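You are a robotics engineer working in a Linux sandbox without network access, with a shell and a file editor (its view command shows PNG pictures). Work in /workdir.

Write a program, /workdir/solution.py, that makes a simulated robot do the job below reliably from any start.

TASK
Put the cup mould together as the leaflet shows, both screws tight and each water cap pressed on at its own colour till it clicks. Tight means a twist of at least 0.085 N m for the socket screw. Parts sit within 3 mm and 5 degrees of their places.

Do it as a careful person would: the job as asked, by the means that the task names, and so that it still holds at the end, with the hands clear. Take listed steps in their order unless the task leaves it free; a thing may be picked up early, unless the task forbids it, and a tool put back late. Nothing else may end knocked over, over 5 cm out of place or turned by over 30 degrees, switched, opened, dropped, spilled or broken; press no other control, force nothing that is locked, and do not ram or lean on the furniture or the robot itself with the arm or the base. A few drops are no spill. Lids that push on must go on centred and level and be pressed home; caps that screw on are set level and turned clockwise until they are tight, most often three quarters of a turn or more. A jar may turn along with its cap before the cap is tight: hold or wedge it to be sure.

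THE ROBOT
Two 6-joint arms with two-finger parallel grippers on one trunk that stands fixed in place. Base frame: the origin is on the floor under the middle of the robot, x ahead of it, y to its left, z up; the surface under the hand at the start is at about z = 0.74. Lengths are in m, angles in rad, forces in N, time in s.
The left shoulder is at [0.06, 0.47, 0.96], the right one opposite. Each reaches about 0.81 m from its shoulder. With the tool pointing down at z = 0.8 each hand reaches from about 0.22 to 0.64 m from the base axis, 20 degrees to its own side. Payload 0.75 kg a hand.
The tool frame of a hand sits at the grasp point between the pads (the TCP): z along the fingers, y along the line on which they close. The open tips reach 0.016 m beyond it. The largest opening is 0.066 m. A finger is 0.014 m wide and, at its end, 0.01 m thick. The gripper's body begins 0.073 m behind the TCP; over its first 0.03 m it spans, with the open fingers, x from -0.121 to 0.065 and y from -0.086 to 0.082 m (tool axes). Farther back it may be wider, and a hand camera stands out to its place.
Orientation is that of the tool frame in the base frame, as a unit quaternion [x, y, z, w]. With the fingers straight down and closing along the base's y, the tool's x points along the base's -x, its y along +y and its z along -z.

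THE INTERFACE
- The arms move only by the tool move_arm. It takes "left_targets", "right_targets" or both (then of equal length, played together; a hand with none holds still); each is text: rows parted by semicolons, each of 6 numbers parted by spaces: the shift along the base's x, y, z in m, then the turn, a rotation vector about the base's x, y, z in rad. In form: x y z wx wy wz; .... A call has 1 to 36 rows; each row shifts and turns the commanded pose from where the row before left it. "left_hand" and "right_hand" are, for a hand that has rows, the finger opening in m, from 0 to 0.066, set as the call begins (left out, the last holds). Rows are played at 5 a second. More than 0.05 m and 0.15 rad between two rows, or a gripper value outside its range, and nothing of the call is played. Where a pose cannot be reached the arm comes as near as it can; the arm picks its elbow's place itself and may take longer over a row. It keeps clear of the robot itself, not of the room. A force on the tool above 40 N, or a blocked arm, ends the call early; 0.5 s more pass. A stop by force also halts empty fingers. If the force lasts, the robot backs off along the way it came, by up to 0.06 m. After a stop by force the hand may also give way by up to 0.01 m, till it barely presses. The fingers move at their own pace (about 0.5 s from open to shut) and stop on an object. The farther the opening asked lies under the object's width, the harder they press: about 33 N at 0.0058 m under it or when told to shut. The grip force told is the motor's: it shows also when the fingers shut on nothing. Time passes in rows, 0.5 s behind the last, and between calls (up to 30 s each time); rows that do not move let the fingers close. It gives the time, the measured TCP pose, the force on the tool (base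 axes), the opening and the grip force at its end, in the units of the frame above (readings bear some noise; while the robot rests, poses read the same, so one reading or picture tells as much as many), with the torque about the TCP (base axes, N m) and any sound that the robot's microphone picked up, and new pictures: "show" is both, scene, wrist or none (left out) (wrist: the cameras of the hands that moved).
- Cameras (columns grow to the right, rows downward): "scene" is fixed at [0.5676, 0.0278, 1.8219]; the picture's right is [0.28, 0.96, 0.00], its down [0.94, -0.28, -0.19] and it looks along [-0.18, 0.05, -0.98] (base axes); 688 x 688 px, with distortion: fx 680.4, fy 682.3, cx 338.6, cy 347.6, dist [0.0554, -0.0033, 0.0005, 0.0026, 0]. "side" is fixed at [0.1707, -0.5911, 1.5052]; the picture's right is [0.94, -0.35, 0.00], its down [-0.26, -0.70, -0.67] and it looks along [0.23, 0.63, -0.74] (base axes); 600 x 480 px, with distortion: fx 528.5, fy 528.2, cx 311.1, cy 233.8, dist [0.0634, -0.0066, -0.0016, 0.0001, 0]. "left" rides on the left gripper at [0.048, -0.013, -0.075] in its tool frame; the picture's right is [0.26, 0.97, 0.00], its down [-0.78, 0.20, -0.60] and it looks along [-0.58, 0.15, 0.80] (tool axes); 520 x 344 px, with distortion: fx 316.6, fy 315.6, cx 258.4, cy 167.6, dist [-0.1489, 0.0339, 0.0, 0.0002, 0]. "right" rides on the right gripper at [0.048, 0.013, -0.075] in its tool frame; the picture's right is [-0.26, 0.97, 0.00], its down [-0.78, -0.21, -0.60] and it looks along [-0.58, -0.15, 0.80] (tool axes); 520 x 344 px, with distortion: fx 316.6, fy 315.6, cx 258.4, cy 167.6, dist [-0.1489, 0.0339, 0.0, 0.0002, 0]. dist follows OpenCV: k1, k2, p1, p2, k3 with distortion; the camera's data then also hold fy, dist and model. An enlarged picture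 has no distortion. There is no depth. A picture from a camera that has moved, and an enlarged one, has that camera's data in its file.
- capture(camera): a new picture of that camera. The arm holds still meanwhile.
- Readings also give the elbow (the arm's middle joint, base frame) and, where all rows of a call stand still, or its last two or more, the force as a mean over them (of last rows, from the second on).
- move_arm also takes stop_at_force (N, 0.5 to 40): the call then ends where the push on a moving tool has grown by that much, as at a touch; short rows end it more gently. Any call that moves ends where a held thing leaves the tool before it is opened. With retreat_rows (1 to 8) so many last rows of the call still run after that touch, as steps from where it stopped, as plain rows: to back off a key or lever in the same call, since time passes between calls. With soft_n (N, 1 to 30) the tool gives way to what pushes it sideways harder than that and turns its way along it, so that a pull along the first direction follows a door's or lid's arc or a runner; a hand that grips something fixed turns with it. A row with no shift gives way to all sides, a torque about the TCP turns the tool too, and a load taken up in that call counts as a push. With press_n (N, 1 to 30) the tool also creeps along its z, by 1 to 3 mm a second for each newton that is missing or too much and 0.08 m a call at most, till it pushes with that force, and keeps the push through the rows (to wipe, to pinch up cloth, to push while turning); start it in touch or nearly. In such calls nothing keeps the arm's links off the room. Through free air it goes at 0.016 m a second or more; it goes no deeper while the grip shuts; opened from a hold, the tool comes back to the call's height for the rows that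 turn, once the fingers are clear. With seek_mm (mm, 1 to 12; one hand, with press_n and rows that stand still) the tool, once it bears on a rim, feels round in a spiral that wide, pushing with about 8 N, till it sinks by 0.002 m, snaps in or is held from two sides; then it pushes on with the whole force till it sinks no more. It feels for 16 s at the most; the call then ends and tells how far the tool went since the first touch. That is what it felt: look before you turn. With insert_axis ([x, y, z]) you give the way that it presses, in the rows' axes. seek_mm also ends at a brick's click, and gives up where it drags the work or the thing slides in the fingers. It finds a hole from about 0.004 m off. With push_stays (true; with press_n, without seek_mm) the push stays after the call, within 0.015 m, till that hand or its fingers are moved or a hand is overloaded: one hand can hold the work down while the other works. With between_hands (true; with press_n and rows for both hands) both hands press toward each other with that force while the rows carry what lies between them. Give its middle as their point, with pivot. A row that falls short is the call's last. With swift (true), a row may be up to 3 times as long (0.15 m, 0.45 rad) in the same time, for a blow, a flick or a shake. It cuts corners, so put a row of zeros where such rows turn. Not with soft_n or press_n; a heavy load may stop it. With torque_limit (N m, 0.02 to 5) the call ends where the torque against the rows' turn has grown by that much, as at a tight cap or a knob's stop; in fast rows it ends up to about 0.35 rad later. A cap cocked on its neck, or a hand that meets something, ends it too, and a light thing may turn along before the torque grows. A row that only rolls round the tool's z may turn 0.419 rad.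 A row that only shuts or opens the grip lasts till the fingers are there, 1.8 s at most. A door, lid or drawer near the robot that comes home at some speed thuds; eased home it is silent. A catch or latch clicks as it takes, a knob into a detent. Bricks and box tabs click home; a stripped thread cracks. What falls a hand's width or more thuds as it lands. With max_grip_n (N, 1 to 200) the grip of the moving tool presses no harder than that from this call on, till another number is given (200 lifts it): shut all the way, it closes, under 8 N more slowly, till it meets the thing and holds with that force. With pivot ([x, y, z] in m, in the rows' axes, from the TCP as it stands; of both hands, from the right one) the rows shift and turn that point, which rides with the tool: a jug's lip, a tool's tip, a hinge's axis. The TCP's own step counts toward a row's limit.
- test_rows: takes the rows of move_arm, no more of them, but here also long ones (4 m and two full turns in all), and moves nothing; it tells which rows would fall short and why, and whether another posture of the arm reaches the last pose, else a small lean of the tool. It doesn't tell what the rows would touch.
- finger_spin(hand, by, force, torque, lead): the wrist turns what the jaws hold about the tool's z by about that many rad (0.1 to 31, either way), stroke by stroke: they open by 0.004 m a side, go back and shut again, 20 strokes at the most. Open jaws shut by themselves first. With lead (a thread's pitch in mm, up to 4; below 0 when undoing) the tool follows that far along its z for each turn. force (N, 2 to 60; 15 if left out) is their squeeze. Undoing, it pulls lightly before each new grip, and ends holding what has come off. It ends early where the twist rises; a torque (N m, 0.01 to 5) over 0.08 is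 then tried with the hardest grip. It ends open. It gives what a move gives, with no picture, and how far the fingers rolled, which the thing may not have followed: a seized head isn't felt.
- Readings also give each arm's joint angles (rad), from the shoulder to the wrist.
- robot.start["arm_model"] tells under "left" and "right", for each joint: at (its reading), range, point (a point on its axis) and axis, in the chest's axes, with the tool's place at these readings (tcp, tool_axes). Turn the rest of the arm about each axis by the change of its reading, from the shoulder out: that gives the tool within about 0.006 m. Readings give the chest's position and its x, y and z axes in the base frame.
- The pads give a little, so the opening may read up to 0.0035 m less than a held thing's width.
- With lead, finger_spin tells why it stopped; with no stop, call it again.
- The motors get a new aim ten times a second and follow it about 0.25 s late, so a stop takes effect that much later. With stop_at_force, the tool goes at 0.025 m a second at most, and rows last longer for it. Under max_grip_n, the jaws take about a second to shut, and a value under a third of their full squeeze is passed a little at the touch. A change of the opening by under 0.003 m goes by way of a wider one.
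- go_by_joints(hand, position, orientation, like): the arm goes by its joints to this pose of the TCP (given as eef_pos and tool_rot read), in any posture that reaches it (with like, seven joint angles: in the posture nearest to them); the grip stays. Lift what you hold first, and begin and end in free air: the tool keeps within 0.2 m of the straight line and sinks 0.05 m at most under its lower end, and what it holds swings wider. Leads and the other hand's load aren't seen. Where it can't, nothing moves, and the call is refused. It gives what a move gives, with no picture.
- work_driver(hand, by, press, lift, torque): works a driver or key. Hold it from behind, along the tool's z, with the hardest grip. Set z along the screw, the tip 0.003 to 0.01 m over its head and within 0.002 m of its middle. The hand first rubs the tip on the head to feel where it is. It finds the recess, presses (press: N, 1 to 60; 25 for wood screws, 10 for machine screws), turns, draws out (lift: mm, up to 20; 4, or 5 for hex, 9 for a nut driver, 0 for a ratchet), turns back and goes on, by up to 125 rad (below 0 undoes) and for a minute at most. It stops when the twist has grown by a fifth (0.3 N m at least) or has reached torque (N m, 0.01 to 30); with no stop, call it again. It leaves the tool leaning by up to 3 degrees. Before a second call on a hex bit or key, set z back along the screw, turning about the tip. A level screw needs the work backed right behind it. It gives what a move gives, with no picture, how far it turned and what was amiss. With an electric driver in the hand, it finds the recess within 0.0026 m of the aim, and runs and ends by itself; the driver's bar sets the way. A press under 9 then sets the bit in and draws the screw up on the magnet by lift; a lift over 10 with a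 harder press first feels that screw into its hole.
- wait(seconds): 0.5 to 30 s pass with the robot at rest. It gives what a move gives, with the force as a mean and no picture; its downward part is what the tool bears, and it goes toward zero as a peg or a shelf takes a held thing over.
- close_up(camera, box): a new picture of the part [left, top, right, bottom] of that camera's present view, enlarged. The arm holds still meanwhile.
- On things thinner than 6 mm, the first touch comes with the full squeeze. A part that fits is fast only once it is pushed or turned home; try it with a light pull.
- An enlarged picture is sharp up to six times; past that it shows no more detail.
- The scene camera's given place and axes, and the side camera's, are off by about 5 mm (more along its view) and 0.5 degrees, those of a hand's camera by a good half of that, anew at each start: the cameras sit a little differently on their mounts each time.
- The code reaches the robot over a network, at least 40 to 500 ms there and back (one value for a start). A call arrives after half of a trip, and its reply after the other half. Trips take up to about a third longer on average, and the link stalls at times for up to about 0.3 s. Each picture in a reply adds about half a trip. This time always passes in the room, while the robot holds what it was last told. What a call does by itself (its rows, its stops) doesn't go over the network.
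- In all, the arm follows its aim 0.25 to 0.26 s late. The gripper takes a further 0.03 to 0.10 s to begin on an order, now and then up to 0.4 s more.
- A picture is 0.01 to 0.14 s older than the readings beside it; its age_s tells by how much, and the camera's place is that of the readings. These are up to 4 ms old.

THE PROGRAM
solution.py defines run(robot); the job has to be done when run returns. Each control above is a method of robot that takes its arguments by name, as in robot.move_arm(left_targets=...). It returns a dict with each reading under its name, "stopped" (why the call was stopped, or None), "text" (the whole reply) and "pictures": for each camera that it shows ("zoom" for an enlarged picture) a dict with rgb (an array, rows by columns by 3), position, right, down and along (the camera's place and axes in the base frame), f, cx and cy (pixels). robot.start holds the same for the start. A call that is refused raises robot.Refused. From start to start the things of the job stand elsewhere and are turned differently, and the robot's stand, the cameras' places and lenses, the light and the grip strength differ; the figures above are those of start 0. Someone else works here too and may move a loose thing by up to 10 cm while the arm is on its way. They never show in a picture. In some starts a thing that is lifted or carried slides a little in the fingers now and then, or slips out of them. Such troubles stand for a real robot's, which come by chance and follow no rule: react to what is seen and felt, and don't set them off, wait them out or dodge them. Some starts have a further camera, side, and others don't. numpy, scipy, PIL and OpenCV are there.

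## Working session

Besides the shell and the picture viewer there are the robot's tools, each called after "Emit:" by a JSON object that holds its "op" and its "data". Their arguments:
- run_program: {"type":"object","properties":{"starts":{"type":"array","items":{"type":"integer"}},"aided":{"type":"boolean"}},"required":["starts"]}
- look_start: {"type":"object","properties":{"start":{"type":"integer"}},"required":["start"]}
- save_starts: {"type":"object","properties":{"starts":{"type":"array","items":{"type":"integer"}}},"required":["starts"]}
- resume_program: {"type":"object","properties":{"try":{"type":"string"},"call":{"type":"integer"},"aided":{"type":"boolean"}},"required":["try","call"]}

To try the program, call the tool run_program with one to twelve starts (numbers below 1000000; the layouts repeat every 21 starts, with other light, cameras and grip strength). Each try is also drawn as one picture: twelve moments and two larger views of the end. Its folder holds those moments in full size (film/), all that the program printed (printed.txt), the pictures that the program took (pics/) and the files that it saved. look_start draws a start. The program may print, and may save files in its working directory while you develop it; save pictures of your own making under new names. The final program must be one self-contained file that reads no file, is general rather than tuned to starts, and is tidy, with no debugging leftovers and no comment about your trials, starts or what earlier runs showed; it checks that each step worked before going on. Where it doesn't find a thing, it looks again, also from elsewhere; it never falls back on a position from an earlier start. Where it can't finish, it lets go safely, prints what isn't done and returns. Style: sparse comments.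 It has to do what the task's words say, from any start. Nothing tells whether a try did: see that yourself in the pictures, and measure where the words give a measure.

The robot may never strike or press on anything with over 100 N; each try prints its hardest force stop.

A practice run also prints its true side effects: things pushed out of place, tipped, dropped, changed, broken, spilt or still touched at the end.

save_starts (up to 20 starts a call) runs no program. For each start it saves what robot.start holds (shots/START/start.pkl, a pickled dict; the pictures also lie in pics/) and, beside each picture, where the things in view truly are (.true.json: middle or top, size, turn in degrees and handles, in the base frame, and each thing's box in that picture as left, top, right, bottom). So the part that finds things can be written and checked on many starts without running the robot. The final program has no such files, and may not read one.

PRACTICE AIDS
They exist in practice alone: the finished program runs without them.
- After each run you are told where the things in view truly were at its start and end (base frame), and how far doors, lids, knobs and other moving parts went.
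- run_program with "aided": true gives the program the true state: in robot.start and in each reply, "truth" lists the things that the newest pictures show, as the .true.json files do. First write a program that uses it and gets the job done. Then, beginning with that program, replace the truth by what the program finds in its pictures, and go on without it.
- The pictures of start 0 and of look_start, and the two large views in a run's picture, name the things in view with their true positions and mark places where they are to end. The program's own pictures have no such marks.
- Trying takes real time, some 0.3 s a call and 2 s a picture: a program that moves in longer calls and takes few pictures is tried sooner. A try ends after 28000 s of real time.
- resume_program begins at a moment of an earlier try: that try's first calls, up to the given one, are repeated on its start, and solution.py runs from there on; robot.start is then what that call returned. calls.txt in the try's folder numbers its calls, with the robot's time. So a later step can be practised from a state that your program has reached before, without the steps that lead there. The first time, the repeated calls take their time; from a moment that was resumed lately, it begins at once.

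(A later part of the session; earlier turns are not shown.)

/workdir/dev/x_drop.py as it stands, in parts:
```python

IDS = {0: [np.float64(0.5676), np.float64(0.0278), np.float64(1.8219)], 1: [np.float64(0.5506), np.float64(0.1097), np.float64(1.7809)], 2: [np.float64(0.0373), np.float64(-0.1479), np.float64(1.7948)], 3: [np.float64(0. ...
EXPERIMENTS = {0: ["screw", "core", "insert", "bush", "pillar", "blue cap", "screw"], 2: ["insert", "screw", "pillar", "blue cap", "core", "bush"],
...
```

View /workdir/my/z.png

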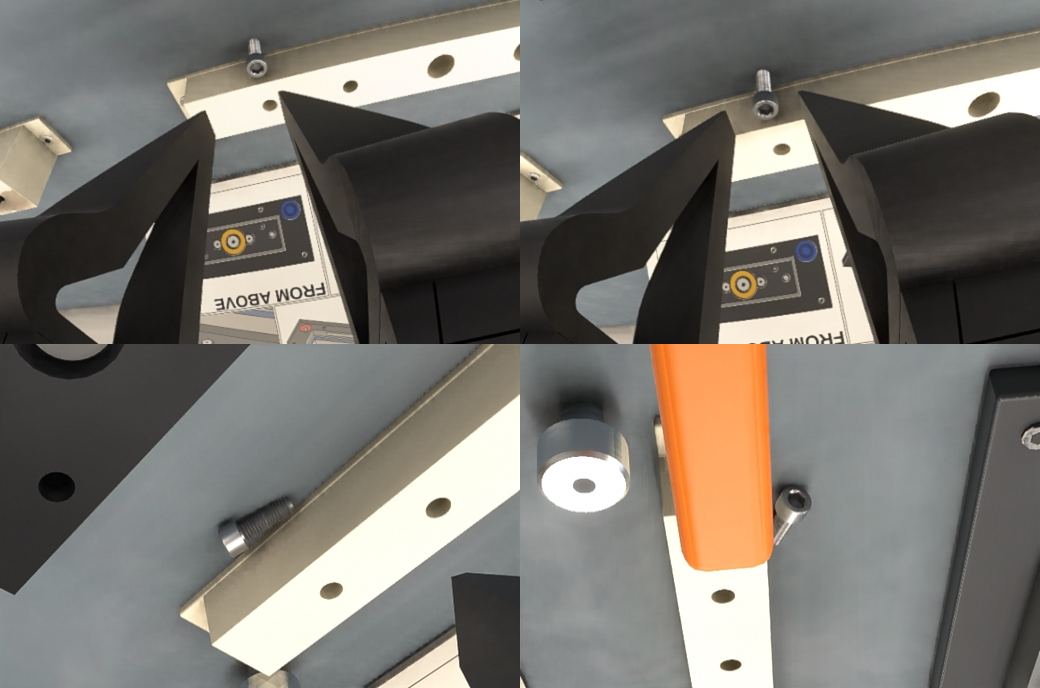

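```bash
cd /workdir && dev/L 022_start10 | grep -B9 -A2 "TROUBLE.*passed its limit" | sed -E "s/np.float64//g; s/ p[0-9]+ [0-9]+s [0-9]+r [0-9]+c//" | cut -c1-260; dev/L 022_start8 | sed -n '/\] red cap \(left\|right\)/,$p' | grep -E "red cap|pressed|sits|TEXT|now at" | sed -E "s/np.float64//g; s/ p[0-9]+ [0-9]+s [0-9]+r [0-9]+c//" | cut -c1-150 | awk 'NR<34 || /red cap|TEXT/'
```

```text
[367] NOTE examined red cap 0.45 [ 0.3677 -0.2616 0.7509] [0.06 1. 0. ]
[367] direct 17.0 17.0
[367] red cap right 50.0 [((6.3), (0.0), 0.028, 0.055, 0.025, 0.0), ((1.4), (2.22), 0.036, 0.055, 0.025, 0.0)] [ 0.3669 -0.2751 0.7509] [0.32 0.04 0.74] False
[372] locate 186 0.66 [-0.4 -1.2 -1.7 -3.1 0.3 3.6] 3.7
[372] seen red cap 0.48 [-0.3 1. -0. ]
[374] locate 156 0.52 [-0.2 -0.5 0.5 -4.4 -0.6 0.4] 3.6
[374] seen red cap 0.49 [ 0.1 0.3 -0. ]
[385] at grasp 10 [ 0.2 5.6 5.6 11.5 -7.4 6.9]
[386] TEXT stopped in row 2 (right hand): the force on the tool passed its limit at 40 N (the readings are from after the stop); the commanded pose is now the measured one
[386] TROUBLE the right arm was stopped: stopped in row 2 (right hand): the force on the tool passed its limit at 40 N (the readings are from after the stop); the commanded pose is now the measured one
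[388] TEXT heard: thud, thud, thud, thud
[393] locate 765 0.85 [ 0.2 -0. 0.4 -2.1 1.4 0.8] 3.7
[1284] red cap right 8.0 [((0.2), (1.05), 0.036, 0.055, 0.025, 0.0), ((0.7), (2.36), 0.036, 0.055, 0.082, 0.0)] [0.3565 0.0162 0.74 ] [ 0.4743 -0.0905
[1286] seen red cap 0.63 [-0.2 -0.3 -0. ]
[1288] seen red cap 0.63 [ 0.5 1. -0. ]
[1306] now at [-0.17 -0.23 9.51 0.07 -0.54 0.63]
[1309] pressed 6 [ 0.32 -0.42 2.78 -0.21 -0.01 0.21] [-7.3, -7.3, 6.8]
[1310] sits [ 0.53 -0.58 2.48 -0.2 -0.48 0.16]
[1312] pressed 10 [1.25 0.18 2.93 0.01 0.02 0.36] [-6.5, -5.4, 9.0]
[1313] sits [ 1.05 -0.38 2.59 -0.02 -0. 0.32]
[1315] pressed 14 [ 0.66 -0.86 2.54 0.16 0.28 0.03] [3.2, 2.5, 13.4]
[1316] sits [ 0.59 -0.13 2.66 0.19 0.3 0.07]
[1318] pressed 18 [-0.1 0.03 2.99 -0.07 0.08 0.12] [4.7, 3.4, 1.7]
[1319] sits [ 0.28 -0.37 2.74 -0.09 -0.1 0.11]
[1321] pressed 22 [ 0.91 -0.52 2.7 0.19 0.29 0.07] [0.8, 1.9, 19.9]
[1322] sits [0.65 0. 2.62 0.19 0.3 0.09]
[1324] pressed 26 [ 0.03 -0.22 1.3 -0.14 0.13 -0.16] [1.1, 2.3, 10.7]
[1325] sits [ 0.85 -0.36 2.6 -0.16 0.05 -0.16]
[1335] now at [ 0. -0.26 12.64 0.37 0.49 1.31]
[1337] now at [ 0.11 -0.25 10.9 0.34 0.52 1.4 ]
[1340] pressed 6 [ 0.94 -0.03 2.99 0.16 -0.2 0.24] [1.7, 0.2, 12.8]
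[1341] sits [ 1. -0.6 2.34 0.15 -0.68 0.2 ]
[1343] pressed 10 [ 0.6 -0.88 2.73 0.1 0.24 0.15] [1.7, 0.2, 11.3]
[1344] sits [ 0.64 -0.47 2.75 0.1 0.42 0.18]
[1346] pressed 14 [-0.24 0.5 2.32 0.04 -0.16 0.2 ] [-2.5, -1.5, 1.7]
[1347] sits [ 0.46 -0.31 2.52 0.02 -0.39 0.15]
[1349] pressed 18 [ 1.83 -1.25 3.29 0.07 -0.05 0.32] [-0.1, -0.6, 17.1]
[1350] sits [ 0.98 -0.46 2.44 0.09 0.13 0.33]
[1352] pressed 22 [-0.86 0.22 1.88 -0. 0.24 -0.29] [2.7, 2.2, 2.7]
[1353] sits [ 0.27 -0.4 2.57 -0.06 -1. -0.32]
[1355] pressed 26 [ 1.31 -0.08 3.25 0.34 0.07 -0.03] [-5.1, -3.8, 17.8]
[1356] sits [ 1.11 -0.13 2.77 0.33 -0.05 -0.07]
[1363] now at [ 0.04 -0.14 10.86 0.38 0.66 0.1 ]
[1366] pressed 6 [ 0.03 0.28 3.47 -0.09 -0.18 -0.24] [-3.1, -2.8, -1.8]
[1367] sits [ 0.35 -0.32 3.44 -0.13 -0.55 -0.24]
[1422] placed red cap False 0.63 [ 1.1 0.3 -1.3 -5.2 -3.4 -1. ]
[1422] TROUBLE the red cap does not go home
[1424] red cap right 15.0 [((1.5), (0.0), 0.036, 0.055, 0.083, 0.0), ((0.7), (2.36), 0.036, 0.055, 0.082, 0.0)] [ 0.4755 -0.0901 0.7507] [ 0.4743 -0.0
[1426] seen red cap 0.52 [0.7 0.6 0. ]
[1428] seen red cap 0.53 [1.4 1. 0. ]
[1463] TEXT heard: snap
[1468] placed red cap True 0.55 [0.2 0.1 0.2 1.8 8.6 0. ]
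[1500] TEXT heard: snap
```

```bash
cd /workdir; wc -l src/*.py dev/*.py | tail -80; ls runs | tail -30; df -h /workdir | tail -1; nproc; free -g
```

```text
    13 dev/b4.py
     5 dev/build.py
    12 dev/dl.py
    44 dev/e1.py
     4 dev/ed.py
    11 dev/f1.py
    11 dev/g1.py
    35 dev/g2.py
    34 dev/g3.py
    15 dev/g4.py
    25 dev/g5.py
    28 dev/g6.py
    13 dev/g7.py
    95 dev/geo.py
     7 dev/h1.py
    31 dev/h10.py
    22 dev/h11.py
     7 dev/h2.py
    28 dev/h3.py
    14 dev/h4.py
     7 dev/h5.py
    15 dev/h6.py
     9 dev/h7.py
    23 dev/h8.py
    21 dev/h9.py
    11 dev/head.py
    22 dev/k1.py
    30 dev/k2.py
    30 dev/k3.py
    11 dev/k4.py
    10 dev/k5.py
     7 dev/k6.py
    13 dev/k7.py
    23 dev/k8.py
    16 dev/kin0.py
     6 dev/l1.py
    11 dev/l2.py
    24 dev/l3.py
    30 dev/l4.py
    50 dev/log.py
    10 dev/m1.py
    72 dev/m2.py
     9 dev/m3.py
    27 dev/m4.py
     9 dev/m5.py
     9 dev/m6.py
    17 dev/m7.py
    16 dev/main.py
    30 dev/meas.py
    72 dev/mock.py
    81 dev/mock2.py
    25 dev/p1.py
     9 dev/p2.py
    14 dev/p3.py
     7 dev/p4.py
    11 dev/plot.py
    14 dev/s1.py
     7 dev/s10.py
    15 dev/s11.py
    18 dev/s12.py
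     6 dev/s2.py
    35 dev/s3.py
    14 dev/s4.py
     9 dev/s5.py
     9 dev/s6.py
    26 dev/s7.py
     8 dev/s8.py
    13 dev/s9.py
    12 dev/sheet.py
    22 dev/sn.py
    21 dev/top.py
     5 dev/v20.py
    32 dev/x_body.py
    88 dev/x_drop.py
    30 dev/x_full.py
    74 dev/x_key1.py
    77 dev/x_nip.py
   104 dev/x_slip.py
    73 dev/x_tight.py
  4760 total
019_start5
020_start0
020_start10
020_start13
020_start2
020_start5
020_start6
021_start0
021_start1
021_start10
021_start11
021_start14
021_start15
021_start2
021_start3
021_start4
021_start5
021_start7
021_start8
022_start0
022_start10
022_start11
022_start14
022_start15
022_start2
022_start3
022_start7
022_start8
023_start0
023_start7
/dev/vda        252G  3.4G   78G   5% /
2
               total        used        free      shared  buff/cache   available
Mem:               3           0           3           0           0           3
Swap:              0           0           0
```

```bash
cd /workdir; cat src/job.py
```

```text
THREAD_TURNS, PITCH = 4, 0.001
# The twist is reckoned from the motors, so it must read well over the 0.085 N m that are asked for.
TIGHT, AMPLE = 0.2, 0.27
SIXTH, PLAY = np.radians([60, 8])


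class Job(Fitter):
    """Builds the mould in the leaflet's order."""

    def __init__(self, robot):
        super().__init__(robot)
        self.planner = self.key_plan = self.worker = self.key_yaw = self.was = self.unread = None
        self.seated, self.places, self.strokes = [], [], 0

    def run_in(self, screw):
        """Turns the screw down by strokes of the whole hand about its axis, till the fingers slide on it."""
        arm, hold, yaws = self.planner.strokes(screw)
        log("run in", arm.side, np.degrees(hold.lean), np.degrees(yaws[[0, -1]]), hold.tool[:3, 3])  #D
        plate, opening = self.world.top(), hold.openings[0]
        place, screw.heading, firm = (inv(plate.T) @ screw.T)[:, 3], None, False

        def at(yaw, height=0.0):
            screw.T[:2, 3] = (plate.T @ place)[:2]
            return upright(yaw, [*screw.T[:2, 3], TABLE + SCREW_HOME + height]) @ hold.tool

        self.travel(arm, arm.way_up(at(yaws[0], 0.012)), opening)
        arm.opening, arm.retreat = opening, (0.02, 0)
        for _ in range(50):
            left = 2 * np.pi * THREAD_TURNS - screw.turned
            screw.T[2, 3] = TABLE + SCREW_HOME + PITCH * max(left / 2 / np.pi, 0)
            view, head = self.sight(arm, screw), apply(screw.T, 0.021 * UP)
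            if left < 0:
                near, before = arm.enlarge(view, head, 0.03), screw.heading
                keep("socket", CALLS[3], screw.T.copy(), near)  #D
                screw.heading, clear = socket_heading(near, screw.T, [arm.own_fingers()])
                log("   heading", np.degrees(screw.heading).round(1), round(clear, 2))  #D
                if firm and before is not None and abs(wrap(6 * (screw.heading - before))) < 1:
                    self.seated.append(screw)
                    log("NOTE seated", np.degrees(screw.turned).round())  #D
                    return self.withdraw(arm)
            height = max(screw.T[2, 3] - TABLE - SCREW_HOME - 0.001, 0.0007)
            arm.line(at(yaws[0], height + 0.001), 0.004)
            n = arm.settle(at(yaws[0], height), head, SNUG * (1, 1, 0.8, 1, 1, 1), 4 if left > 0 else 7)
            arm.relax(0)
            log("   shut", n, arm.width, (small_motion(arm.tool() @ inv(at(yaws[0])), head) * 1e3).round(1))  #D
            yaw, bite = yaws[0], 0.0065 < arm.width < 0.0108
            firm = bite and (arm.tool() - at(yaw, height))[2, 3] < 0.0016
            if bite:
                span = left + 0.6 if left >= 0 else SIXTH / 2 + 0.01
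                arm.go([at(y, height) for y in yaws[1:] if yaws[0] - y < span], free=False)
                yaw -= wrap(yaws[0] - yaw_of(arm.tool() @ inv(hold.tool)) - 2) + 2
                screw.turned += yaws[0] - yaw
            log("   turned", np.degrees(screw.turned).round(), arm.width, arm.read("contact_force"), arm.read("wrist_torque"), (small_motion(arm.tool() @ inv(at(yaw)), head) * 1e3).round(1))  #D
            arm.relax(opening)
            arm.go([at(yaw, 0.006), *(at(y, 0.012) for y in np.linspace(yaw, yaws[0], 2 + int((yaws[0] - yaw) / 0.14)))])
        raise Trouble("the screw does not run down")

    def hand_over(self, giver, hold):
        taker = self.other(giver)
        self.travel(giver, [self.planner.meeting(giver, taker, hold) @ inv(giver.grip)])
        giver.check_grip(giver.view())
        stance = Stance(0, HALF_TURN, hold.openings[0], LOOK_BACK, (0, 0))
        self.take(giver.load, Plan(0, taker, hold, stance, stance))

    def fetch_key(self):
        """Gives the arm that holds the key ready for work."""
        key = self.world.one("key")
        if not any(arm.load for arm in self.arms):
            self.key_plan, self.worker = self.planner.key_plans(self.seated)
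            log("key", self.key_plan.arm.side, np.degrees(self.key_plan.hold.lean), self.key_plan.take, self.worker and np.degrees(self.worker[1].lean))  #D
            self.wanted, self.key_yaw = key, yaw_of(key.T @ self.key_plan.take.turn)
            self.take(key, self.key_plan)
        if self.worker and self.key_plan.arm.load:
            self.hand_over(self.key_plan.arm, self.worker[1])
        return next(arm for arm in self.arms if arm.load)

    def tighten(self, screw):
        """Turns the seated screw on with the key, a little at a time, till the twist has risen or the stroke ends."""
        def twist():
            shaft = (arm.held() - arm.tool())[:3, 3] * (1, 1, 0)
            return (arm.read("wrist_torque") - np.cross(shaft, arm.read("contact_force")))[2]

        arm = self.fetch_key()
        yaws = self.planner.key_stroke(arm, arm.hold, screw)[1]
        self.strokes += 1
        if yaws is None or self.strokes > 24:
            raise Trouble("the key does not get the screw tight")
        start = yaws[0] - (yaws[0] - screw.heading) % SIXTH
        heads = [upright(yaw, apply(screw.T, SCREW * UP)) for yaw in np.arange(start, yaws[-1] - 0.01, -PLAY / 2)]
        log("stroke", np.degrees([yaws[0], start, yaws[-1]]).round())  #D
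        self.travel(arm, arm.way_up(raised(heads[0], 0.025) @ inv(arm.grip)))
        arm.go([raised(heads[0], 0.025) @ pose(rz(turn)) @ inv(arm.grip) for turn in (PLAY / 2, PLAY, PLAY, PLAY / 2, 0)])
        idle = twist()
        log("   idle", round(idle, 3), arm.read("wrist_torque"))  #D
        self.sight(arm)
        arm.retreat = (0.02, 0)
        self.peck(arm, screw, heads[0], heads[::5] + heads[-1:])
        depth, self.unread = (arm.held() - heads[0])[2, 3], screw
        for head in heads[2:]:
            arm.go([raised(head, depth) @ inv(arm.grip)], free=False, push=4.0)
            screw.twist = twist() - idle
            log("   turned", round(screw.twist, 3), self.off(arm, head), arm.read("contact_force"), arm.read("wrist_torque"), arm.width)  #D
            if screw.twist > AMPLE or wrap(yaw_of(arm.held()) - yaw_of(head)) > 0.045:
                break
        log("NOTE twist", round(screw.twist, 2), np.degrees(start - yaw_of(head)).round())  #D
        self.ease_out(arm)
        self.withdraw(arm)

    def ease_out(self, arm):
        """Takes the twist off the key and wiggles it out of the socket."""
        arm.relax()
        start = arm.held()
        turns = np.r_[0.6 * PLAY, [1.2 * PLAY] * 2, 1.2 * PLAY + 0.05 * np.sin(np.arange(17) * np.pi / 2)]
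        heights = np.r_[0, 0, 0, np.linspace(0, 0.01, 17)]
        poses = [raised(start, height) @ pose(rz(turn)) @ inv(arm.grip) for turn, height in zip(turns, heights)]
        arm.go(poses[:3], free=False)
        log("   turned back", self.off(arm, start), arm.read("contact_force"), arm.read("wrist_torque"), arm.width)  #D
        arm.go(poses[3:], free=False)
        log("   eased out", self.off(arm, start), arm.read("contact_force"), arm.read("wrist_torque"), arm.width)  #D

    def read_socket(self, screw):
        """Reads the heading of the screw's socket, for the next stroke of the key."""
        arm, head = min(self.arms, key=lambda a: a.load is not None), apply(screw.T, SCREW * UP)
        self.park(self.other(arm))
        vantages = list(self.vantages(arm, head, [self.other(arm).tool()]))
        if not vantages:
            raise Trouble("no way to see the screw")
        self.travel(arm, [min(vantages, key=lambda v: v[1][2] / (v[1] @ v[1]))[0]], OPEN)
        near = arm.enlarge(self.sight(arm, screw), head, 0.03)
        keep("socket", CALLS[3], screw.T.copy(), near)  #D
        screw.heading, self.unread = socket_heading(near, screw.T, [])[0], None
        log("NOTE heading", np.degrees(screw.heading).round(1))  #D

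    def return_key(self):
        arm, stance, holder = self.key_plan.arm, self.key_plan.take, self.world.one("holder")
        if not arm.load:
            self.hand_over(self.other(arm), self.key_plan.hold)
        key, home = arm.load, upright(self.key_yaw, apply(holder.T, IN_HOLDER[:3, 3]))
        mouth = raised(home, (HOLDER - KEY_FOOT) * MM)
        self.travel(arm, arm.way_up(raised(mouth, 0.02) @ inv(arm.grip)))
        self.sight(arm)
        arm.retreat = stance.way
        self.peck(arm, holder, mouth, [home])
        self.lower(arm, home)
        self.park(self.other(arm))
        self.let_go(arm, stance, home)
        self.look_at(arm, key)
        self.wanted = None
        self.withdraw(arm)

    def carry_out(self, move):
        arm, thing = move.plan.arm, move.thing
        log(thing.kind, arm.side, np.degrees(move.plan.hold.lean).round(), [(round(s.cost, 1), round(yaw_of(s.turn), 2), *np.round([s.opening, s.back, *s.way], 3).tolist()) for s in move.plan[3:]], thing.T[:3, 3], move.goal[:3, 3], move.final)  #D
        self.wanted, self.was = thing, Thing(thing.kind, thing.T)
        arm.mishaps[thing.kind, move.plan.hold.lean] += 1
        self.take(thing, move.plan)
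        (self.fit if move.final else self.stand)(arm, move.plan.put, move.goal)
        arm.mishaps[thing.kind, move.plan.hold.lean] -= 1
        self.wanted = None

    def free_hands(self):
        """Takes the hands away from the work, and sets down the part that they still hold."""
        for arm in self.out[:]:
            if arm.load and arm.lost_load():
                arm.load.T, arm.load = arm.held(), None
            if not arm.load:
                arm.relax(max(arm.opening, arm.width))
            self.withdraw(arm)
        for arm in self.arms:
            if arm.load and arm.load.loose:
                self.stand(arm, *self.planner.refuge(arm))
                self.wanted = None

    def recover(self):
        """Clears the hands and finds again the thing that they were at."""
        self.free_hands()
        world, thing = self.world, self.wanted
        if thing and not any(arm.load for arm in self.arms):
            if thing.kind == "key":
                self.clear_view()
                whole = world.picture("scene")
                world.find_key(whole, world.tiles("scene", whole))
            elif thing in world.things and not thing.placed:
                world.things.remove(thing)
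                world.upset.add(thing.kind)
                world.lost = [self.was, thing]
                world.on_mould = gap(np.r_[thing.middle[:2], TABLE][None], [world.one("base").body])[0] < 0.02
                self.places = [t.middle for t in world.lost][:1 + (np.linalg.norm(thing.middle - self.was.middle) > 0.08)]
            self.wanted = None
        if world.missing() and not any(arm.load for arm in self.arms):
            self.search(self.places)
            world.on_mould = True

    def next_move(self, stage):
        """Where there seems to be no way to a part, its place is doubted."""
        try:
            return self.planner.next_move(stage)
        except Trouble:
            for thing in self.planner.waiting(STEPS[stage].kind)[-1:]:
                self.wanted = self.was = thing
                self.world.not_there.append(thing)
            raise

    def advance(self, stage):
        """Takes the next action of this step of the leaflet; False when none is left."""
        screws = [t for t in self.world.things if t.kind == "screw" and t.placed]
        loose, slack = [t for t in screws if t not in self.seated], [t for t in screws if t.twist < TIGHT]
        if self.planner.goals(STEPS[stage].kind):
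            self.carry_out(self.next_move(stage))
        elif loose:
            self.run_in(loose[0])
        elif self.unread in slack:
            self.read_socket(self.unread)
        elif slack:
            self.tighten(slack[0])
        elif any(arm.load for arm in self.arms):
            self.return_key()
        else:
            return False
        return True

    def assemble(self):
        for stage in range(len(STEPS)):
            troubles, troubled, busy = 0, False, True
            while busy:
                try:
                    if troubled:
                        self.recover()
                    troubled = False
                    busy = self.advance(stage)
                except Trouble as trouble:
                    log("TROUBLE", trouble)  #D
                    troubles, troubled = troubles + 1, True
                    if troubles > 9:
                        raise

    def prepare(self):
        self.clear_view()
        self.world.find_parts(*self.world.find_fixtures("scene"))
        log("missing", self.world.missing())  #D
        for arm in self.arms:
            self.calibrate(arm)
        self.search()
        self.planner = Planner(self.world, self.arms)

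    def work(self):
        try:
            self.prepare()
            self.assemble()
        except Trouble as trouble:
            log("NOTE gave up:", trouble)
            self.free_hands()
        for arm in self.out[:]:
            self.park(arm)
```

```bash
cd /workdir; wc -l src/*.py; cat src/fitter.py src/scout.py
```

```text
   378 src/arm.py
    31 src/exp_common.py
    33 src/exp_common2.py
   213 src/find.py
   227 src/fitter.py
   256 src/job.py
    98 src/kin.py
   221 src/order.py
    52 src/parts.py
   265 src/plan.py
   229 src/scout.py
   177 src/shapes.py
   200 src/vision.py
   297 src/world.py
  2677 total


PECKS = 24
COARSE = np.array([0.002, 0.002, 0.001, 0.03, 0.03, 0.03])
SNUG = np.array([0.001, 0.001, 0.0008, 0.02, 0.02, 0.03])
FINE = np.array([0.0005, 0.0005, 0.0015, 0.012, 0.012, 0.05])


class Fitter(Scout):
    """Takes things up and puts them in their places."""

    wanted = None

    def take(self, thing, plan):
        arm, kind, hold, stance = plan.arm, thing.kind, plan.hold, plan.take
        turn, giver = stance.turn, self.other(arm)

        def part():
            return thing.T @ turn

        self.travel(arm, arm.way_up(backed(part() @ hold.tool, LOOK_BACK), 0, stance.back - LOOK_BACK), stance.opening)
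        arm.opening, arm.retreat = stance.opening, (0, stance.back - LOOK_BACK)
        self.look_at(arm, thing)
        arm.line(backed(part() @ hold.tool, 0.02), 0.012)
        arm.retreat = (0, stance.back - 0.02)
        self.look_at(arm, thing, 6)
        tool = part() @ hold.tool
        arm.retreat = (0, stance.back)
        arm.line(backed(tool, 0.003), 0.005)
        n = arm.settle(tool, apply(tool, PINCH), COARSE if hold.width > 0.015 and stance.cost < 5 else SNUG)
        log("   at grasp", n, (small_motion(arm.tool() @ inv(tool), apply(tool, PINCH)) * 1e3).round(1))  #D
        arm.relax(0)
        log("   gripped", arm.width, arm.read("gripper_force"), (small_motion(arm.tool() @ inv(tool), apply(tool, PINCH)) * 1e3).round(1))  #D
        if not -0.0045 < arm.width - hold.width < 0.002:
            raise Trouble(f"the fingers missed the {kind}")
        grip = pose(inv(hold.tool)[:3, :3], (inv(arm.tool()) @ part())[:3, 3] * (1, 0, 1))
        arm.load, arm.hold, arm.grip, arm.retreat, arm.shown = thing, hold, grip, stance.way, 1.0
        arm.first_grip = grip  #D
        if giver.load is thing:
            self.let_go(giver, stance, arm.held())
            self.withdraw(giver)
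        self.withdraw(arm)
        log("   lifted", arm.width, arm.read("contact_force"))  #D
        arm.check_grip(arm.view())

    def withdraw(self, arm):
        """Leaves by the way that was planned, gently at first."""
        way = arm.way_up(arm.tool(), *arm.retreat)
        if len(way) > 1:
            gentle = [T for A, B in zip(way, way[1:3]) for T in straight(A, B, 0.005)]
            arm.go(gentle + way[3:], free=False)
        arm.retreat = (0, 0)

    def off(self, arm, goal):  #D
        x = small_motion(inv(goal) @ arm.held(), np.zeros(3))  #D
        return np.r_[x[:3] * 1e3, np.degrees(x[3:])].round(2)  #D

    def let_go(self, arm, stance, T):
        arm.load.T, arm.load, arm.retreat = T, None, (0, stance.back)
        arm.relax()
        arm.set_fingers(stance.opening)
        arm.line(backed(arm.tool(), 0.04), 0.008, free=False)
        arm.retreat = (0, stance.back - 0.04)

    def stand(self, arm, stance, spot):
        """Sets the part down on the table."""
        thing, T = arm.load, spot @ stance.turn

        def height():
            return (arm.held() - T)[2, 3]

        def look():
            view = arm.view()
            arm.check_grip(view)
            arm.locate(view, self.world.bodies(thing, self.world.one("leaflet")), [thing.body], doubt=0.001)

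        self.travel(arm, arm.way_up(raised(T, 0.016) @ inv(arm.grip)))
        look()
        for _ in range(4):
            arm.settle(raised(T, 0.004) @ inv(arm.grip), T[:3, 3], np.array([0.003, 0.003, 0.0015, 0.012, 0.012, 0.05]))
            T[:2, 3] = arm.held()[:2, 3]
            for _ in range(4):
                if height() > 0.0004:
                    arm.line(raised(arm.tool(), -0.0003 - height()), 0.002, free=False)
                    log("   lowered", self.off(arm, T), arm.read("contact_force"))  #D
            look()
            log("   standing", self.off(arm, T))  #D
            if height() < 0.002 and (thing.fallen or arm.held()[2, 2] > np.cos(0.04)):
                break
        x = small_motion(arm.held() @ inv(T), T[:3, 3]) * (1, 1, 0, 0, 0, 1)
        self.let_go(arm, stance, motion(x, T[:3, 3]) @ T)
        self.look_at(arm, thing)
        self.withdraw(arm)

    def aim_at(self, arm, mouth, slack, tries=4):
        """Holds the load over the mouth, on the line along which the shoulder will lower it."""
        point = mouth[:3, 3]
        for height in (0.003, None):
            height = height or max(arm.held()[2, 3] - point[2], 0.001)
            arm.settle(pose(p=height * arm.slant(point)) @ mouth @ inv(arm.grip), point, slack, tries)
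        log("   ready", self.off(arm, mouth), (((arm.held()[:3, 3] - point) - arm.slant(point) * (arm.held()[2, 3] - point[2]))[:2] * 1e3).round(2))  #D

    def lower(self, arm, seat):
        """Lowers the load toward its seat for as long as it goes."""
        before = np.inf
        while 0.001 < (arm.held() - seat)[2, 3] < before - 0.003:
            before = (arm.held() - seat)[2, 3]
            arm.line(raised(seat, max(before - 0.011, 0)) @ inv(arm.grip), 0.003, free=False)
            log("   down", self.off(arm, seat), arm.read("contact_force"))  #D

    def peck(self, arm, target, mouth, then):
        """Sets the tip of a thin thing on the mouth of its hole again and again, till it sinks in.

        The other hand watches, keeping clear of the poses that the thing is then to take."""
        point, unseen = mouth[:3, 3], 0
        arm.line(raised(mouth, 0.009) @ inv(arm.grip), 0.005)
        posts = self.posts(arm, point, [T @ inv(arm.grip) for T in then])
        self.watch(arm, target, point, posts)
        log("   hovering", self.off(arm, mouth))  #D
        for attempt in range(PECKS):
            self.aim_at(arm, mouth, FINE * (0.8, 0.8, 0.7, 1.5, 1.5, 0.6))
            arm.dip(point, arm.held()[2, 3] - point[2] + 0.003)
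            log("   dipped", self.off(arm, mouth), arm.read("contact_force"))  #D
            unseen = 0 if self.watch(arm, target, point, posts) else unseen + 1
            x, y, z = arm.held()[:3, 3] - point
            log("   pecked", self.off(arm, mouth))  #D
            if not unseen and z < -0.0016 and np.hypot(x, y) < (0.0035 if z < -0.004 else 0.002):
                log("NOTE pecks", arm.load.kind, target.kind, attempt + 1)  #D
                return
            for _ in range(3):
                if arm.held()[2, 3] < point[2] + 0.0012:
                    arm.dip(point, arm.held()[2, 3] - point[2] - 0.003)
            if unseen > 2:
                break
        raise Trouble(f"the {arm.load.kind} does not go into its hole")

    def fit(self, arm, stance, goal):
        """Puts the part into the mould: it is rubbed round the rim till it sinks, and then pressed home."""
        thing, base = arm.load, self.world.one("base")
        step, plate, cap = STEPS[STAGE[thing.kind]], thing.kind in PLATES, "cap" in thing.kind
        rim = (step.rim - step.foot) * MM
        host = base if plate or cap else self.world.top()
        half_turns = round((yaw_of(host.T) - yaw_of(base.T)) / np.pi)
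        level = upright(yaw_of(base.T) + np.pi * half_turns, [*base.T[:2, 3], host.T[2, 3]])
        place = inv(level) @ goal @ stance.turn
        slack = FINE * (1, 1, 1, 1, 1, 0.12) * 1.5 if plate else FINE
        clicks = arm.clicks

        def seat(height=0.0):
            return raised(host.T @ place, height)

        def off():
            return (arm.held() - seat())[:3, 3]

        def height():
            return off()[2] + 0.05 * plate * abs(arm.held()[2, 0])

        def rub_in():
            anew = True
            for attempt in range(12):
                if anew:
                    arm.line(seat(rim + 0.005) @ inv(arm.grip), 0.005, free=attempt == 0)
                    self.sight(arm)
                    log("   hover", self.off(arm, seat()))  #D
                    self.aim_at(arm, seat(rim), slack, 3)
                    arm.dip(seat(rim)[:3, 3], off()[2] - rim + 0.0005)
                    log("   touch", self.off(arm, seat()), arm.read("contact_force"))  #D
                arm.rub(arm.held()[:3, 3], 6 + attempt % 3, 0.001 + 0.0004 * min(attempt, 6), -off() * (1, 1, 0))
                log("   rubbed", self.off(arm, seat()), arm.read("contact_force"))  #D
                self.sight(arm)
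                log("   now at", self.off(arm, seat()))  #D
                if height() < rim - 0.004 and np.hypot(*off()[:2]) < 0.007:
                    log("NOTE slow fit", thing.kind, attempt) if attempt > 2 else 0  #D
                    return
                anew = attempt % 3 == 2 or arm.held()[2, 2] < np.cos(0.035)
            raise Trouble(f"the {thing.kind} does not go in")

        def press_home():
            for push in (6, 10, 14, 18, 22, 26) if cap else (6, 9, 12):
                self.lower(arm, seat())
                arm.rub(arm.held()[:3, 3], push, 0.00017 * min(push - 6, 6), -off() * (1, 1, 0) * (push > 6))
                log("   pressed", push, self.off(arm, seat()), arm.read("contact_force"))  #D
                self.sight(arm)
                log("   sits", self.off(arm, seat()))  #D
                if arm.clicks > clicks if cap else height() < 0.0015 + 0.0001 * (push - 6):
                    return True
                if cap and push > 6 and height() > 0.0035:
                    break
            return False

        self.travel(arm, arm.way_up(seat(max(stance.way[0], rim + 0.014)) @ inv(arm.grip)))
        self.sight(arm)
        arm.retreat, home = (stance.way[0], 0), False
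        try:
            if thing.kind == "screw":
                self.peck(arm, host, seat(rim), [seat()])
                self.lower(arm, seat(0.001))
                self.park(self.other(arm))
            else:
                for _ in range(5 if cap else 1):
                    if not home:
                        rub_in()
                        home = press_home()
        except Trouble:
            if not arm.lost_load():
                raise
        self.let_go(arm, stance, arm.held())
        self.confirm(arm, thing, seat(), home)
        self.withdraw(arm)

    def confirm(self, arm, thing, seat, pressed):
        """Checks in a picture that the part which was let go sits in its place."""
        view = self.sight(arm, thing)
        others, fits = [*self.world.bodies(thing), arm.own_fingers()], []
        for T in (seat,) if pressed else (seat, raised(seat, (thing.T - seat)[2, 3]), thing.T):
            D, share, _ = align(view, [(thing.solids, T)], others, T[:3, 3], [0.0005, 0.0005, 0.004, 0.01, 0.01, 0.005],
                                (12, 8, 6, 4, 3, 2, 2))
            fits.append((share, D @ T))
        share, T = max(fits, key=first)
        log("   placed", thing.kind, pressed, round(share, 2), (small_motion(T @ inv(seat), seat[:3, 3]) * 1e3).round(1))  #D
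        if share < (0.3 if pressed else 0.42):
            raise Trouble(f"the {thing.kind} is not in its place")
        x, y, z = (T - seat)[:3, 3]
        thing.placed = pressed or "cap" not in thing.kind and max(np.hypot(x, y), z) < 0.0022
        thing.T, self.wanted = seat if thing.placed else T, None
        if not thing.placed:
            raise Trouble(f"the {thing.kind} does not go home")


PARKING = (0.92, 1.5, -1.4)
STAR = np.vstack([np.eye(3), -np.eye(3)])
ROUGH = np.array([0.001, 0.001, 0.001, 1e-4, 1e-4, 1e-4])


def cloud(arm, poses):
    """Points on the forearm, the hand and its load, in all these poses."""
    P = [hand_points(arm.side, OPEN, 20)]
    if arm.load:
        P += [apply(arm.grip, s.skin[::4]) for s in arm.load.solids]
    forearms = [np.linspace(*chain(arm.side, q)[1][2:4], 13) for q in ik(arm.side, np.array(poses))]
    return np.vstack([*apply_each(np.array(poses), np.vstack(P)), *(np.vstack(forearms)[:, None] + 0.04 * STAR)])


def well_apart(vantages, count):
    """The poses of those vantages that, between them, fix a point best."""
    sights = [(T, (np.eye(3) - np.outer(ray, ray) / (ray @ ray)) / (ray @ ray)) for T, ray in vantages]
    groups = combinations(sights[::1 + len(sights) // (24 if count > 2 else 200)], min(count, len(sights)))
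    return [T for T, _ in min(groups, key=lambda g: np.trace(np.linalg.inv(sum(s for _, s in g) + 0.1 * np.eye(3))))]


class Scout:
    """Moves both arms about the table, and looks with them."""

    def __init__(self, robot):
        self.robot = robot
        self.world = World(robot)
        self.arms = [Arm(robot, side) for side in ("left", "right")]
        self.out = list(self.arms)

    def other(self, arm):
        return self.arms[1 - self.arms.index(arm)]

    def clearance(self, arm, poses):
        P, other = cloud(arm, poses), self.other(arm)
        beside = cKDTree(cloud(other, [other.tool()])).query(P)[0].min() - 0.015
        return min(gap(P, self.world.bodies(arm.load)).min(), beside)

    def route(self, arm, T):
        """A way up to travelling height and across to T that is within reach and clear of things."""
        up = arm.way_up(arm.tool())
        roll = arm.joints(up[-1])[5]
        up += [up[-1] @ pose(rz(-np.sign(roll) * turn)) for turn in np.arange(0.12, abs(roll) - 2.5, 0.12)]
        a, b = arm.polar(up[-1]), arm.polar(T)
        choices = [[]] + [[np.r_[c[0], r, c[2:]] for c in (a, b)] for r in (0.5, 0.43, 0.36)]
        choices += [[np.r_[(a[0] + b[0]) / 2, 0.3, a[2], (a[3] + b[3]) / 2, 0]]]
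        choices += [[np.r_[c[0], r, c[2] + rise, c[3], 0] for c in (a, b)] for r, rise in ((0.4, 0), (0.27, 0.03))]
        least = min(0.012, self.clearance(arm, [up[-1], T]) - 0.002)
        for via in choices:
            across = np.array(arm.sweep(a, *via, b))
            if arm.reaches(across[:-1]).all() and self.clearance(arm, across) > least:
                return up[1:] + list(across[:-1]) + [T]
            log("   barred", a.round(2), b.round(2), arm.reaches(across[:-1]).mean().round(2), arm.joints(across)[:, 4].min().round(2), round(self.clearance(arm, across), 3), round(least, 3))  #D
        raise Trouble(f"no way for the {arm.side} arm")

    def travel(self, arm, way, opening=None):
        """Goes to the upper end of the way, and down it."""
        other = self.other(arm)
        if other in self.out and not other.load:
            self.park(other)
        self.out = [arm] + [other] * (other in self.out)
        arm.go(self.route(arm, way[-1]) + way[-2::-1], opening)

    def park(self, arm, bearing=PARKING[0]):
        arm.go(self.route(arm, arm.folded(bearing)))
        self.out = [a for a in self.out if a is not arm] + [arm] * (bearing < 0)

    def clear_view(self):
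        """Parks each arm where it hides least of the table from the scene camera."""
        eye = np.array(self.robot.start["pictures"]["scene"]["position"])
        for arm in sorted(self.arms, key=lambda a: a not in self.out):
            bearing = min(PARKING, key=lambda b: arm.shadow(arm.folded(b), eye) + 0.02 * PARKING.index(b))
            if arm in self.out or bearing != PARKING[0]:
                self.park(arm, bearing)

    def lookout(self, arm, point, turn, lean, distance=None):
        """A pose at travelling height from which the hand's camera looks at the point, or as near as it gets."""
        bearing = np.arctan2(*(point - SHOULDER[arm.side])[1::-1])
        R = tool_rot(bearing + turn, lean)
        eye, along = R @ arm.mount[:3, 3], R @ rot((0, 0.1, 0)) @ arm.mount[:3, 2]
        distance = distance or np.hypot(*along[:2]) * (point[2] - TRAVEL - eye[2]) / along[2]
        return arm.ascent(pose(R, [*(point - eye)[:2] - distance * along[:2] / np.hypot(*along[:2]), TRAVEL]), 0)[0]

    def calibrate(self, arm):
        world, views = self.world, []
        centre = world.one("base").middle
        own = min((t.middle for t in world.things if t.loose), key=lambda p: abs(p[1] - 0.8 * SHOULDER[arm.side][1]))
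        for point, turn, lean in ((own, 0, 0), (centre, 0, 0.05), (centre, 0.7, 0.15), (centre, -0.7, 0.15), (centre, 0, 0.4)):
            T = self.lookout(arm, point, turn, lean)
            if arm.reaches(T):
                self.travel(arm, [T], OPEN)
                views.append(arm.view())
        arm.calibrate_mount(views)
        bodies = world.bodies(world.one("leaflet"))
        shares = [arm.locate(view, bodies, doubt=0.0003) for view in views[1:] + views[:1]]
        if sum(share > 0.55 for share in shares) < 2:
            raise Trouble(f"the {arm.side} hand's camera does not find the mould")
        for view in views:
            view.T = arm.tool(view.q) @ arm.mount
            world.look_with_hand(view, arm.own_fingers(view.q))

    def look_round(self, place, turn=0.0):
        """Looks at what stands round this place on the table with a hand's camera."""
        point, options = np.r_[place[:2], TABLE], []
        for arm, lean in product(self.arms, (0.3, 0.5, 0.7, 0.9)):
            T = self.lookout(arm, point, turn, lean)
            if arm.reaches(T) and self.clearance(arm, [T]) > 0.02:
                x, y, z = apply(inv(T @ arm.mount), point)
                options.append((np.hypot(x / z, y / z + 0.1) + 0.2 * lean + 0.2 * (arm not in self.out), arm, T))
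        if options:
            _, arm, T = min(options, key=first)
            self.travel(arm, [T], OPEN)
            view = arm.view()
            arm.locate(view, self.world.bodies(self.world.one("leaflet")), doubt=0.001)
            self.world.look_with_hand(view, arm.own_fingers())

    def look_from_above(self):
        self.clear_view()
        self.world.look_again("scene")

    def search(self, places=()):
        """Looks for the missing parts: at the likely places, then from the scene camera, then all over the table."""
        world = self.world
        sweep = [np.array([x, y]) for k, y in enumerate(np.arange(-0.45, 0.5, 0.18)) for x in (0.33, 0.5, 0.65)[::(-1) ** k]]
        looks = [partial(self.look_round, place, turn) for turn in (0, 0.8, -0.8) for place in places]
        looks[len(places):len(places)] = [self.look_from_above] * bool(places)
        for look in looks + [partial(self.look_round, place) for place in sweep]:
            if world.missing():
                known = world.things[:]
                look()
                for thing in [t for t in world.things if t not in known and t.kind in world.upset and t.round]:
                    self.examine(thing)

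    def examine(self, thing):
        """Makes sure, in enlarged pictures from several sides, of a part that may have fallen over."""
        world, point, looks = self.world, thing.middle, []
        found = [(arm, list(self.vantages(arm, point, [self.other(arm).folded(PARKING[0])], thing))) for arm in self.arms]
        arm, vantages = max(found, key=lambda f: len(f[1]) + 5 * (f[0] in self.out))
        for post in well_apart(vantages, 3):
            self.travel(arm, [post], OPEN)
            view = arm.view()
            arm.locate(view, world.bodies(thing, world.one("leaflet")), doubt=0.001)
            near = arm.enlarge(view, point, 0.16)
            near.white = table_colour(view, [arm.own_fingers(), *world.bodies()])
            looks.append((near, arm.own_fingers()))
            keep("examine", CALLS[3], thing.kind, thing.T.copy(), arm.own_fingers()[1], arm.width, near.white, near)  #D
        if looks:
            score, T = world.best_posture(thing, looks)
            log("NOTE examined", thing.kind, round(score, 2), Thing(thing.kind, T).middle, T[:3, 2].round(2))  #D
            tell_truth(thing.kind)  #D
            if score > 0.33:
                thing.T = T
            else:
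                world.things.remove(thing)
                world.not_there.append(thing)

    def look_at(self, arm, thing, reach=9):
        """Sets a standing part's place right from the hand's picture."""
        world, view = self.world, arm.view()
        others = world.bodies(thing, world.one("leaflet"))
        arm.locate(view, [*others, thing.body], doubt=0.001)
        others += [arm.own_fingers(), self.other(arm).own_fingers()]
        T = slide(view, thing.solids, thing.T, others, reach, 0.004 if self.other(arm).load is thing else 1e-6)
        score = match(view, thing.solids, T, others)[0]
        log("   seen", thing.kind, round(score, 2), ((T - thing.T)[:3, 3] * 1e3).round(1))  #D
        if score < 0.36:
            world.not_there.append(Thing(thing.kind, thing.T))
            raise Trouble(f"the {thing.kind} is not where it was")
        thing.T = T

    def sight(self, arm, but=None):
        """Takes a picture at the mould, and from it the places of the hand, its load and the top plate."""
        view, things = arm.view(), self.world.things
        if arm.load:
            arm.check_grip(view)
        fixed = [t for t in things if t is not but and (t.placed or t.kind in ("base", "rack", "holder"))]
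        hiding = [t.body for t in things if t.kind != "leaflet" and t not in fixed]
        arm.locate(view, [t.body for t in fixed], [*hiding, self.other(arm).own_fingers()])
        top = self.world.top()
        if top.loose and top is not but:
            others = [*self.world.bodies(top), arm.own_fingers()]
            D, seen, _ = align(view, [top.body], others, top.T[:3, 3], [4e-4, 4e-4, 1e-6, 1e-6, 1e-6, 0.002], (3, 2, 2))
            if seen > 0.6:
                top.T = D @ top.T
            log("   top", round(seen, 2), ((top.T - self.world.one("base").T)[:2, 3] * 1e3).round(2))  #D
        return view

    def vantages(self, arm, point, poses, but=None):
        """The poses, clear of the other hand in these poses, from which the point shows; each with its line of sight."""
        other = self.other(arm)
        taken, bodies = cKDTree(cloud(other, poses)), self.world.bodies(other.load, but)
        for turn, lean, distance in product(np.linspace(-1.2, 1.2, 9), (0.2, 0.45, 0.7, 0.9), (0.15, 0.22, 0.28, 0.34, 0.42)):
            T = self.lookout(arm, point, turn, lean, distance)
            eye, (x, y, z) = (T @ arm.mount)[:3, 3], apply(inv(T @ arm.mount), point)
            if abs(x) < 0.25 * z and -0.4 * z < y < 0.15 * z and strain(arm, T) < 5:
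                P, marks = cloud(arm, [T]), point + np.outer((0.002, 0.015), UP)
                if taken.query(P)[0].min() > 0.04 and gap(P, bodies).min() > 0.02:
                    if not hidden(marks, eye, [*bodies, other.own_fingers(), (fingers(OPEN, 3.0), T)]).any():
                        yield T, point - eye

    def posts(self, arm, point, poses):
        """Two vantages from which the other hand sees where something is."""
        found = list(self.vantages(self.other(arm), point, [*poses, *arm.way_up(arm.tool(), *arm.retreat)]))
        log("   posts", len(found), [((T @ self.other(arm).mount)[:3, 3] - point).round(2) for T in well_apart(found, 2)])  #D
        return well_apart(found, 2)

    def watch(self, arm, target, point, posts):
        """Measures, with the other hand's camera, how the load stands to the target at the point; False if unseen."""
        helper, thing, world, looks = self.other(arm), arm.load, self.world, []
        arm.feel_load()
        thing.T = arm.held()
        for post in posts:
            if np.linalg.norm((helper.tool() - post)[:3, 3]) > 0.01:
                self.travel(helper, [post], OPEN)
            view, hands = helper.view(), [arm.own_fingers(), helper.own_fingers()]
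            helper.locate(view, world.bodies(thing, world.one("leaflet")), [thing.body, *hands], 0.0005)
            near = helper.enlarge(view, (point + thing.T[:3, 3]) / 2 + 0.01 * UP, 0.065)
            D, seen, _ = pinpoint(near, [target.body], [*world.bodies(target), *hands], point, np.diag(ROUGH) ** 2)
            log("   target", round(seen, 2), (small_motion(D, point)[:3] * 1e3).round(2))  #D
            if seen > 0.3:
                view.T, near.T = inv(D) @ view.T, inv(D) @ near.T
            looks += [(picture, [*world.bodies(thing), *hands]) for picture in (view, near)[thing.kind != "key":]]
            keep("watch", CALLS[3], target.kind, target.T.copy(), thing.kind, thing.T.copy(), None, arm.own_fingers()[1], arm.width, view, near)  #D
        thing.T, score = track(looks, *thing.body) if looks else (thing.T, 1.0)
        arm.grip = inv(arm.tool()) @ thing.T
        posts.reverse()
        return score > 0.3
```

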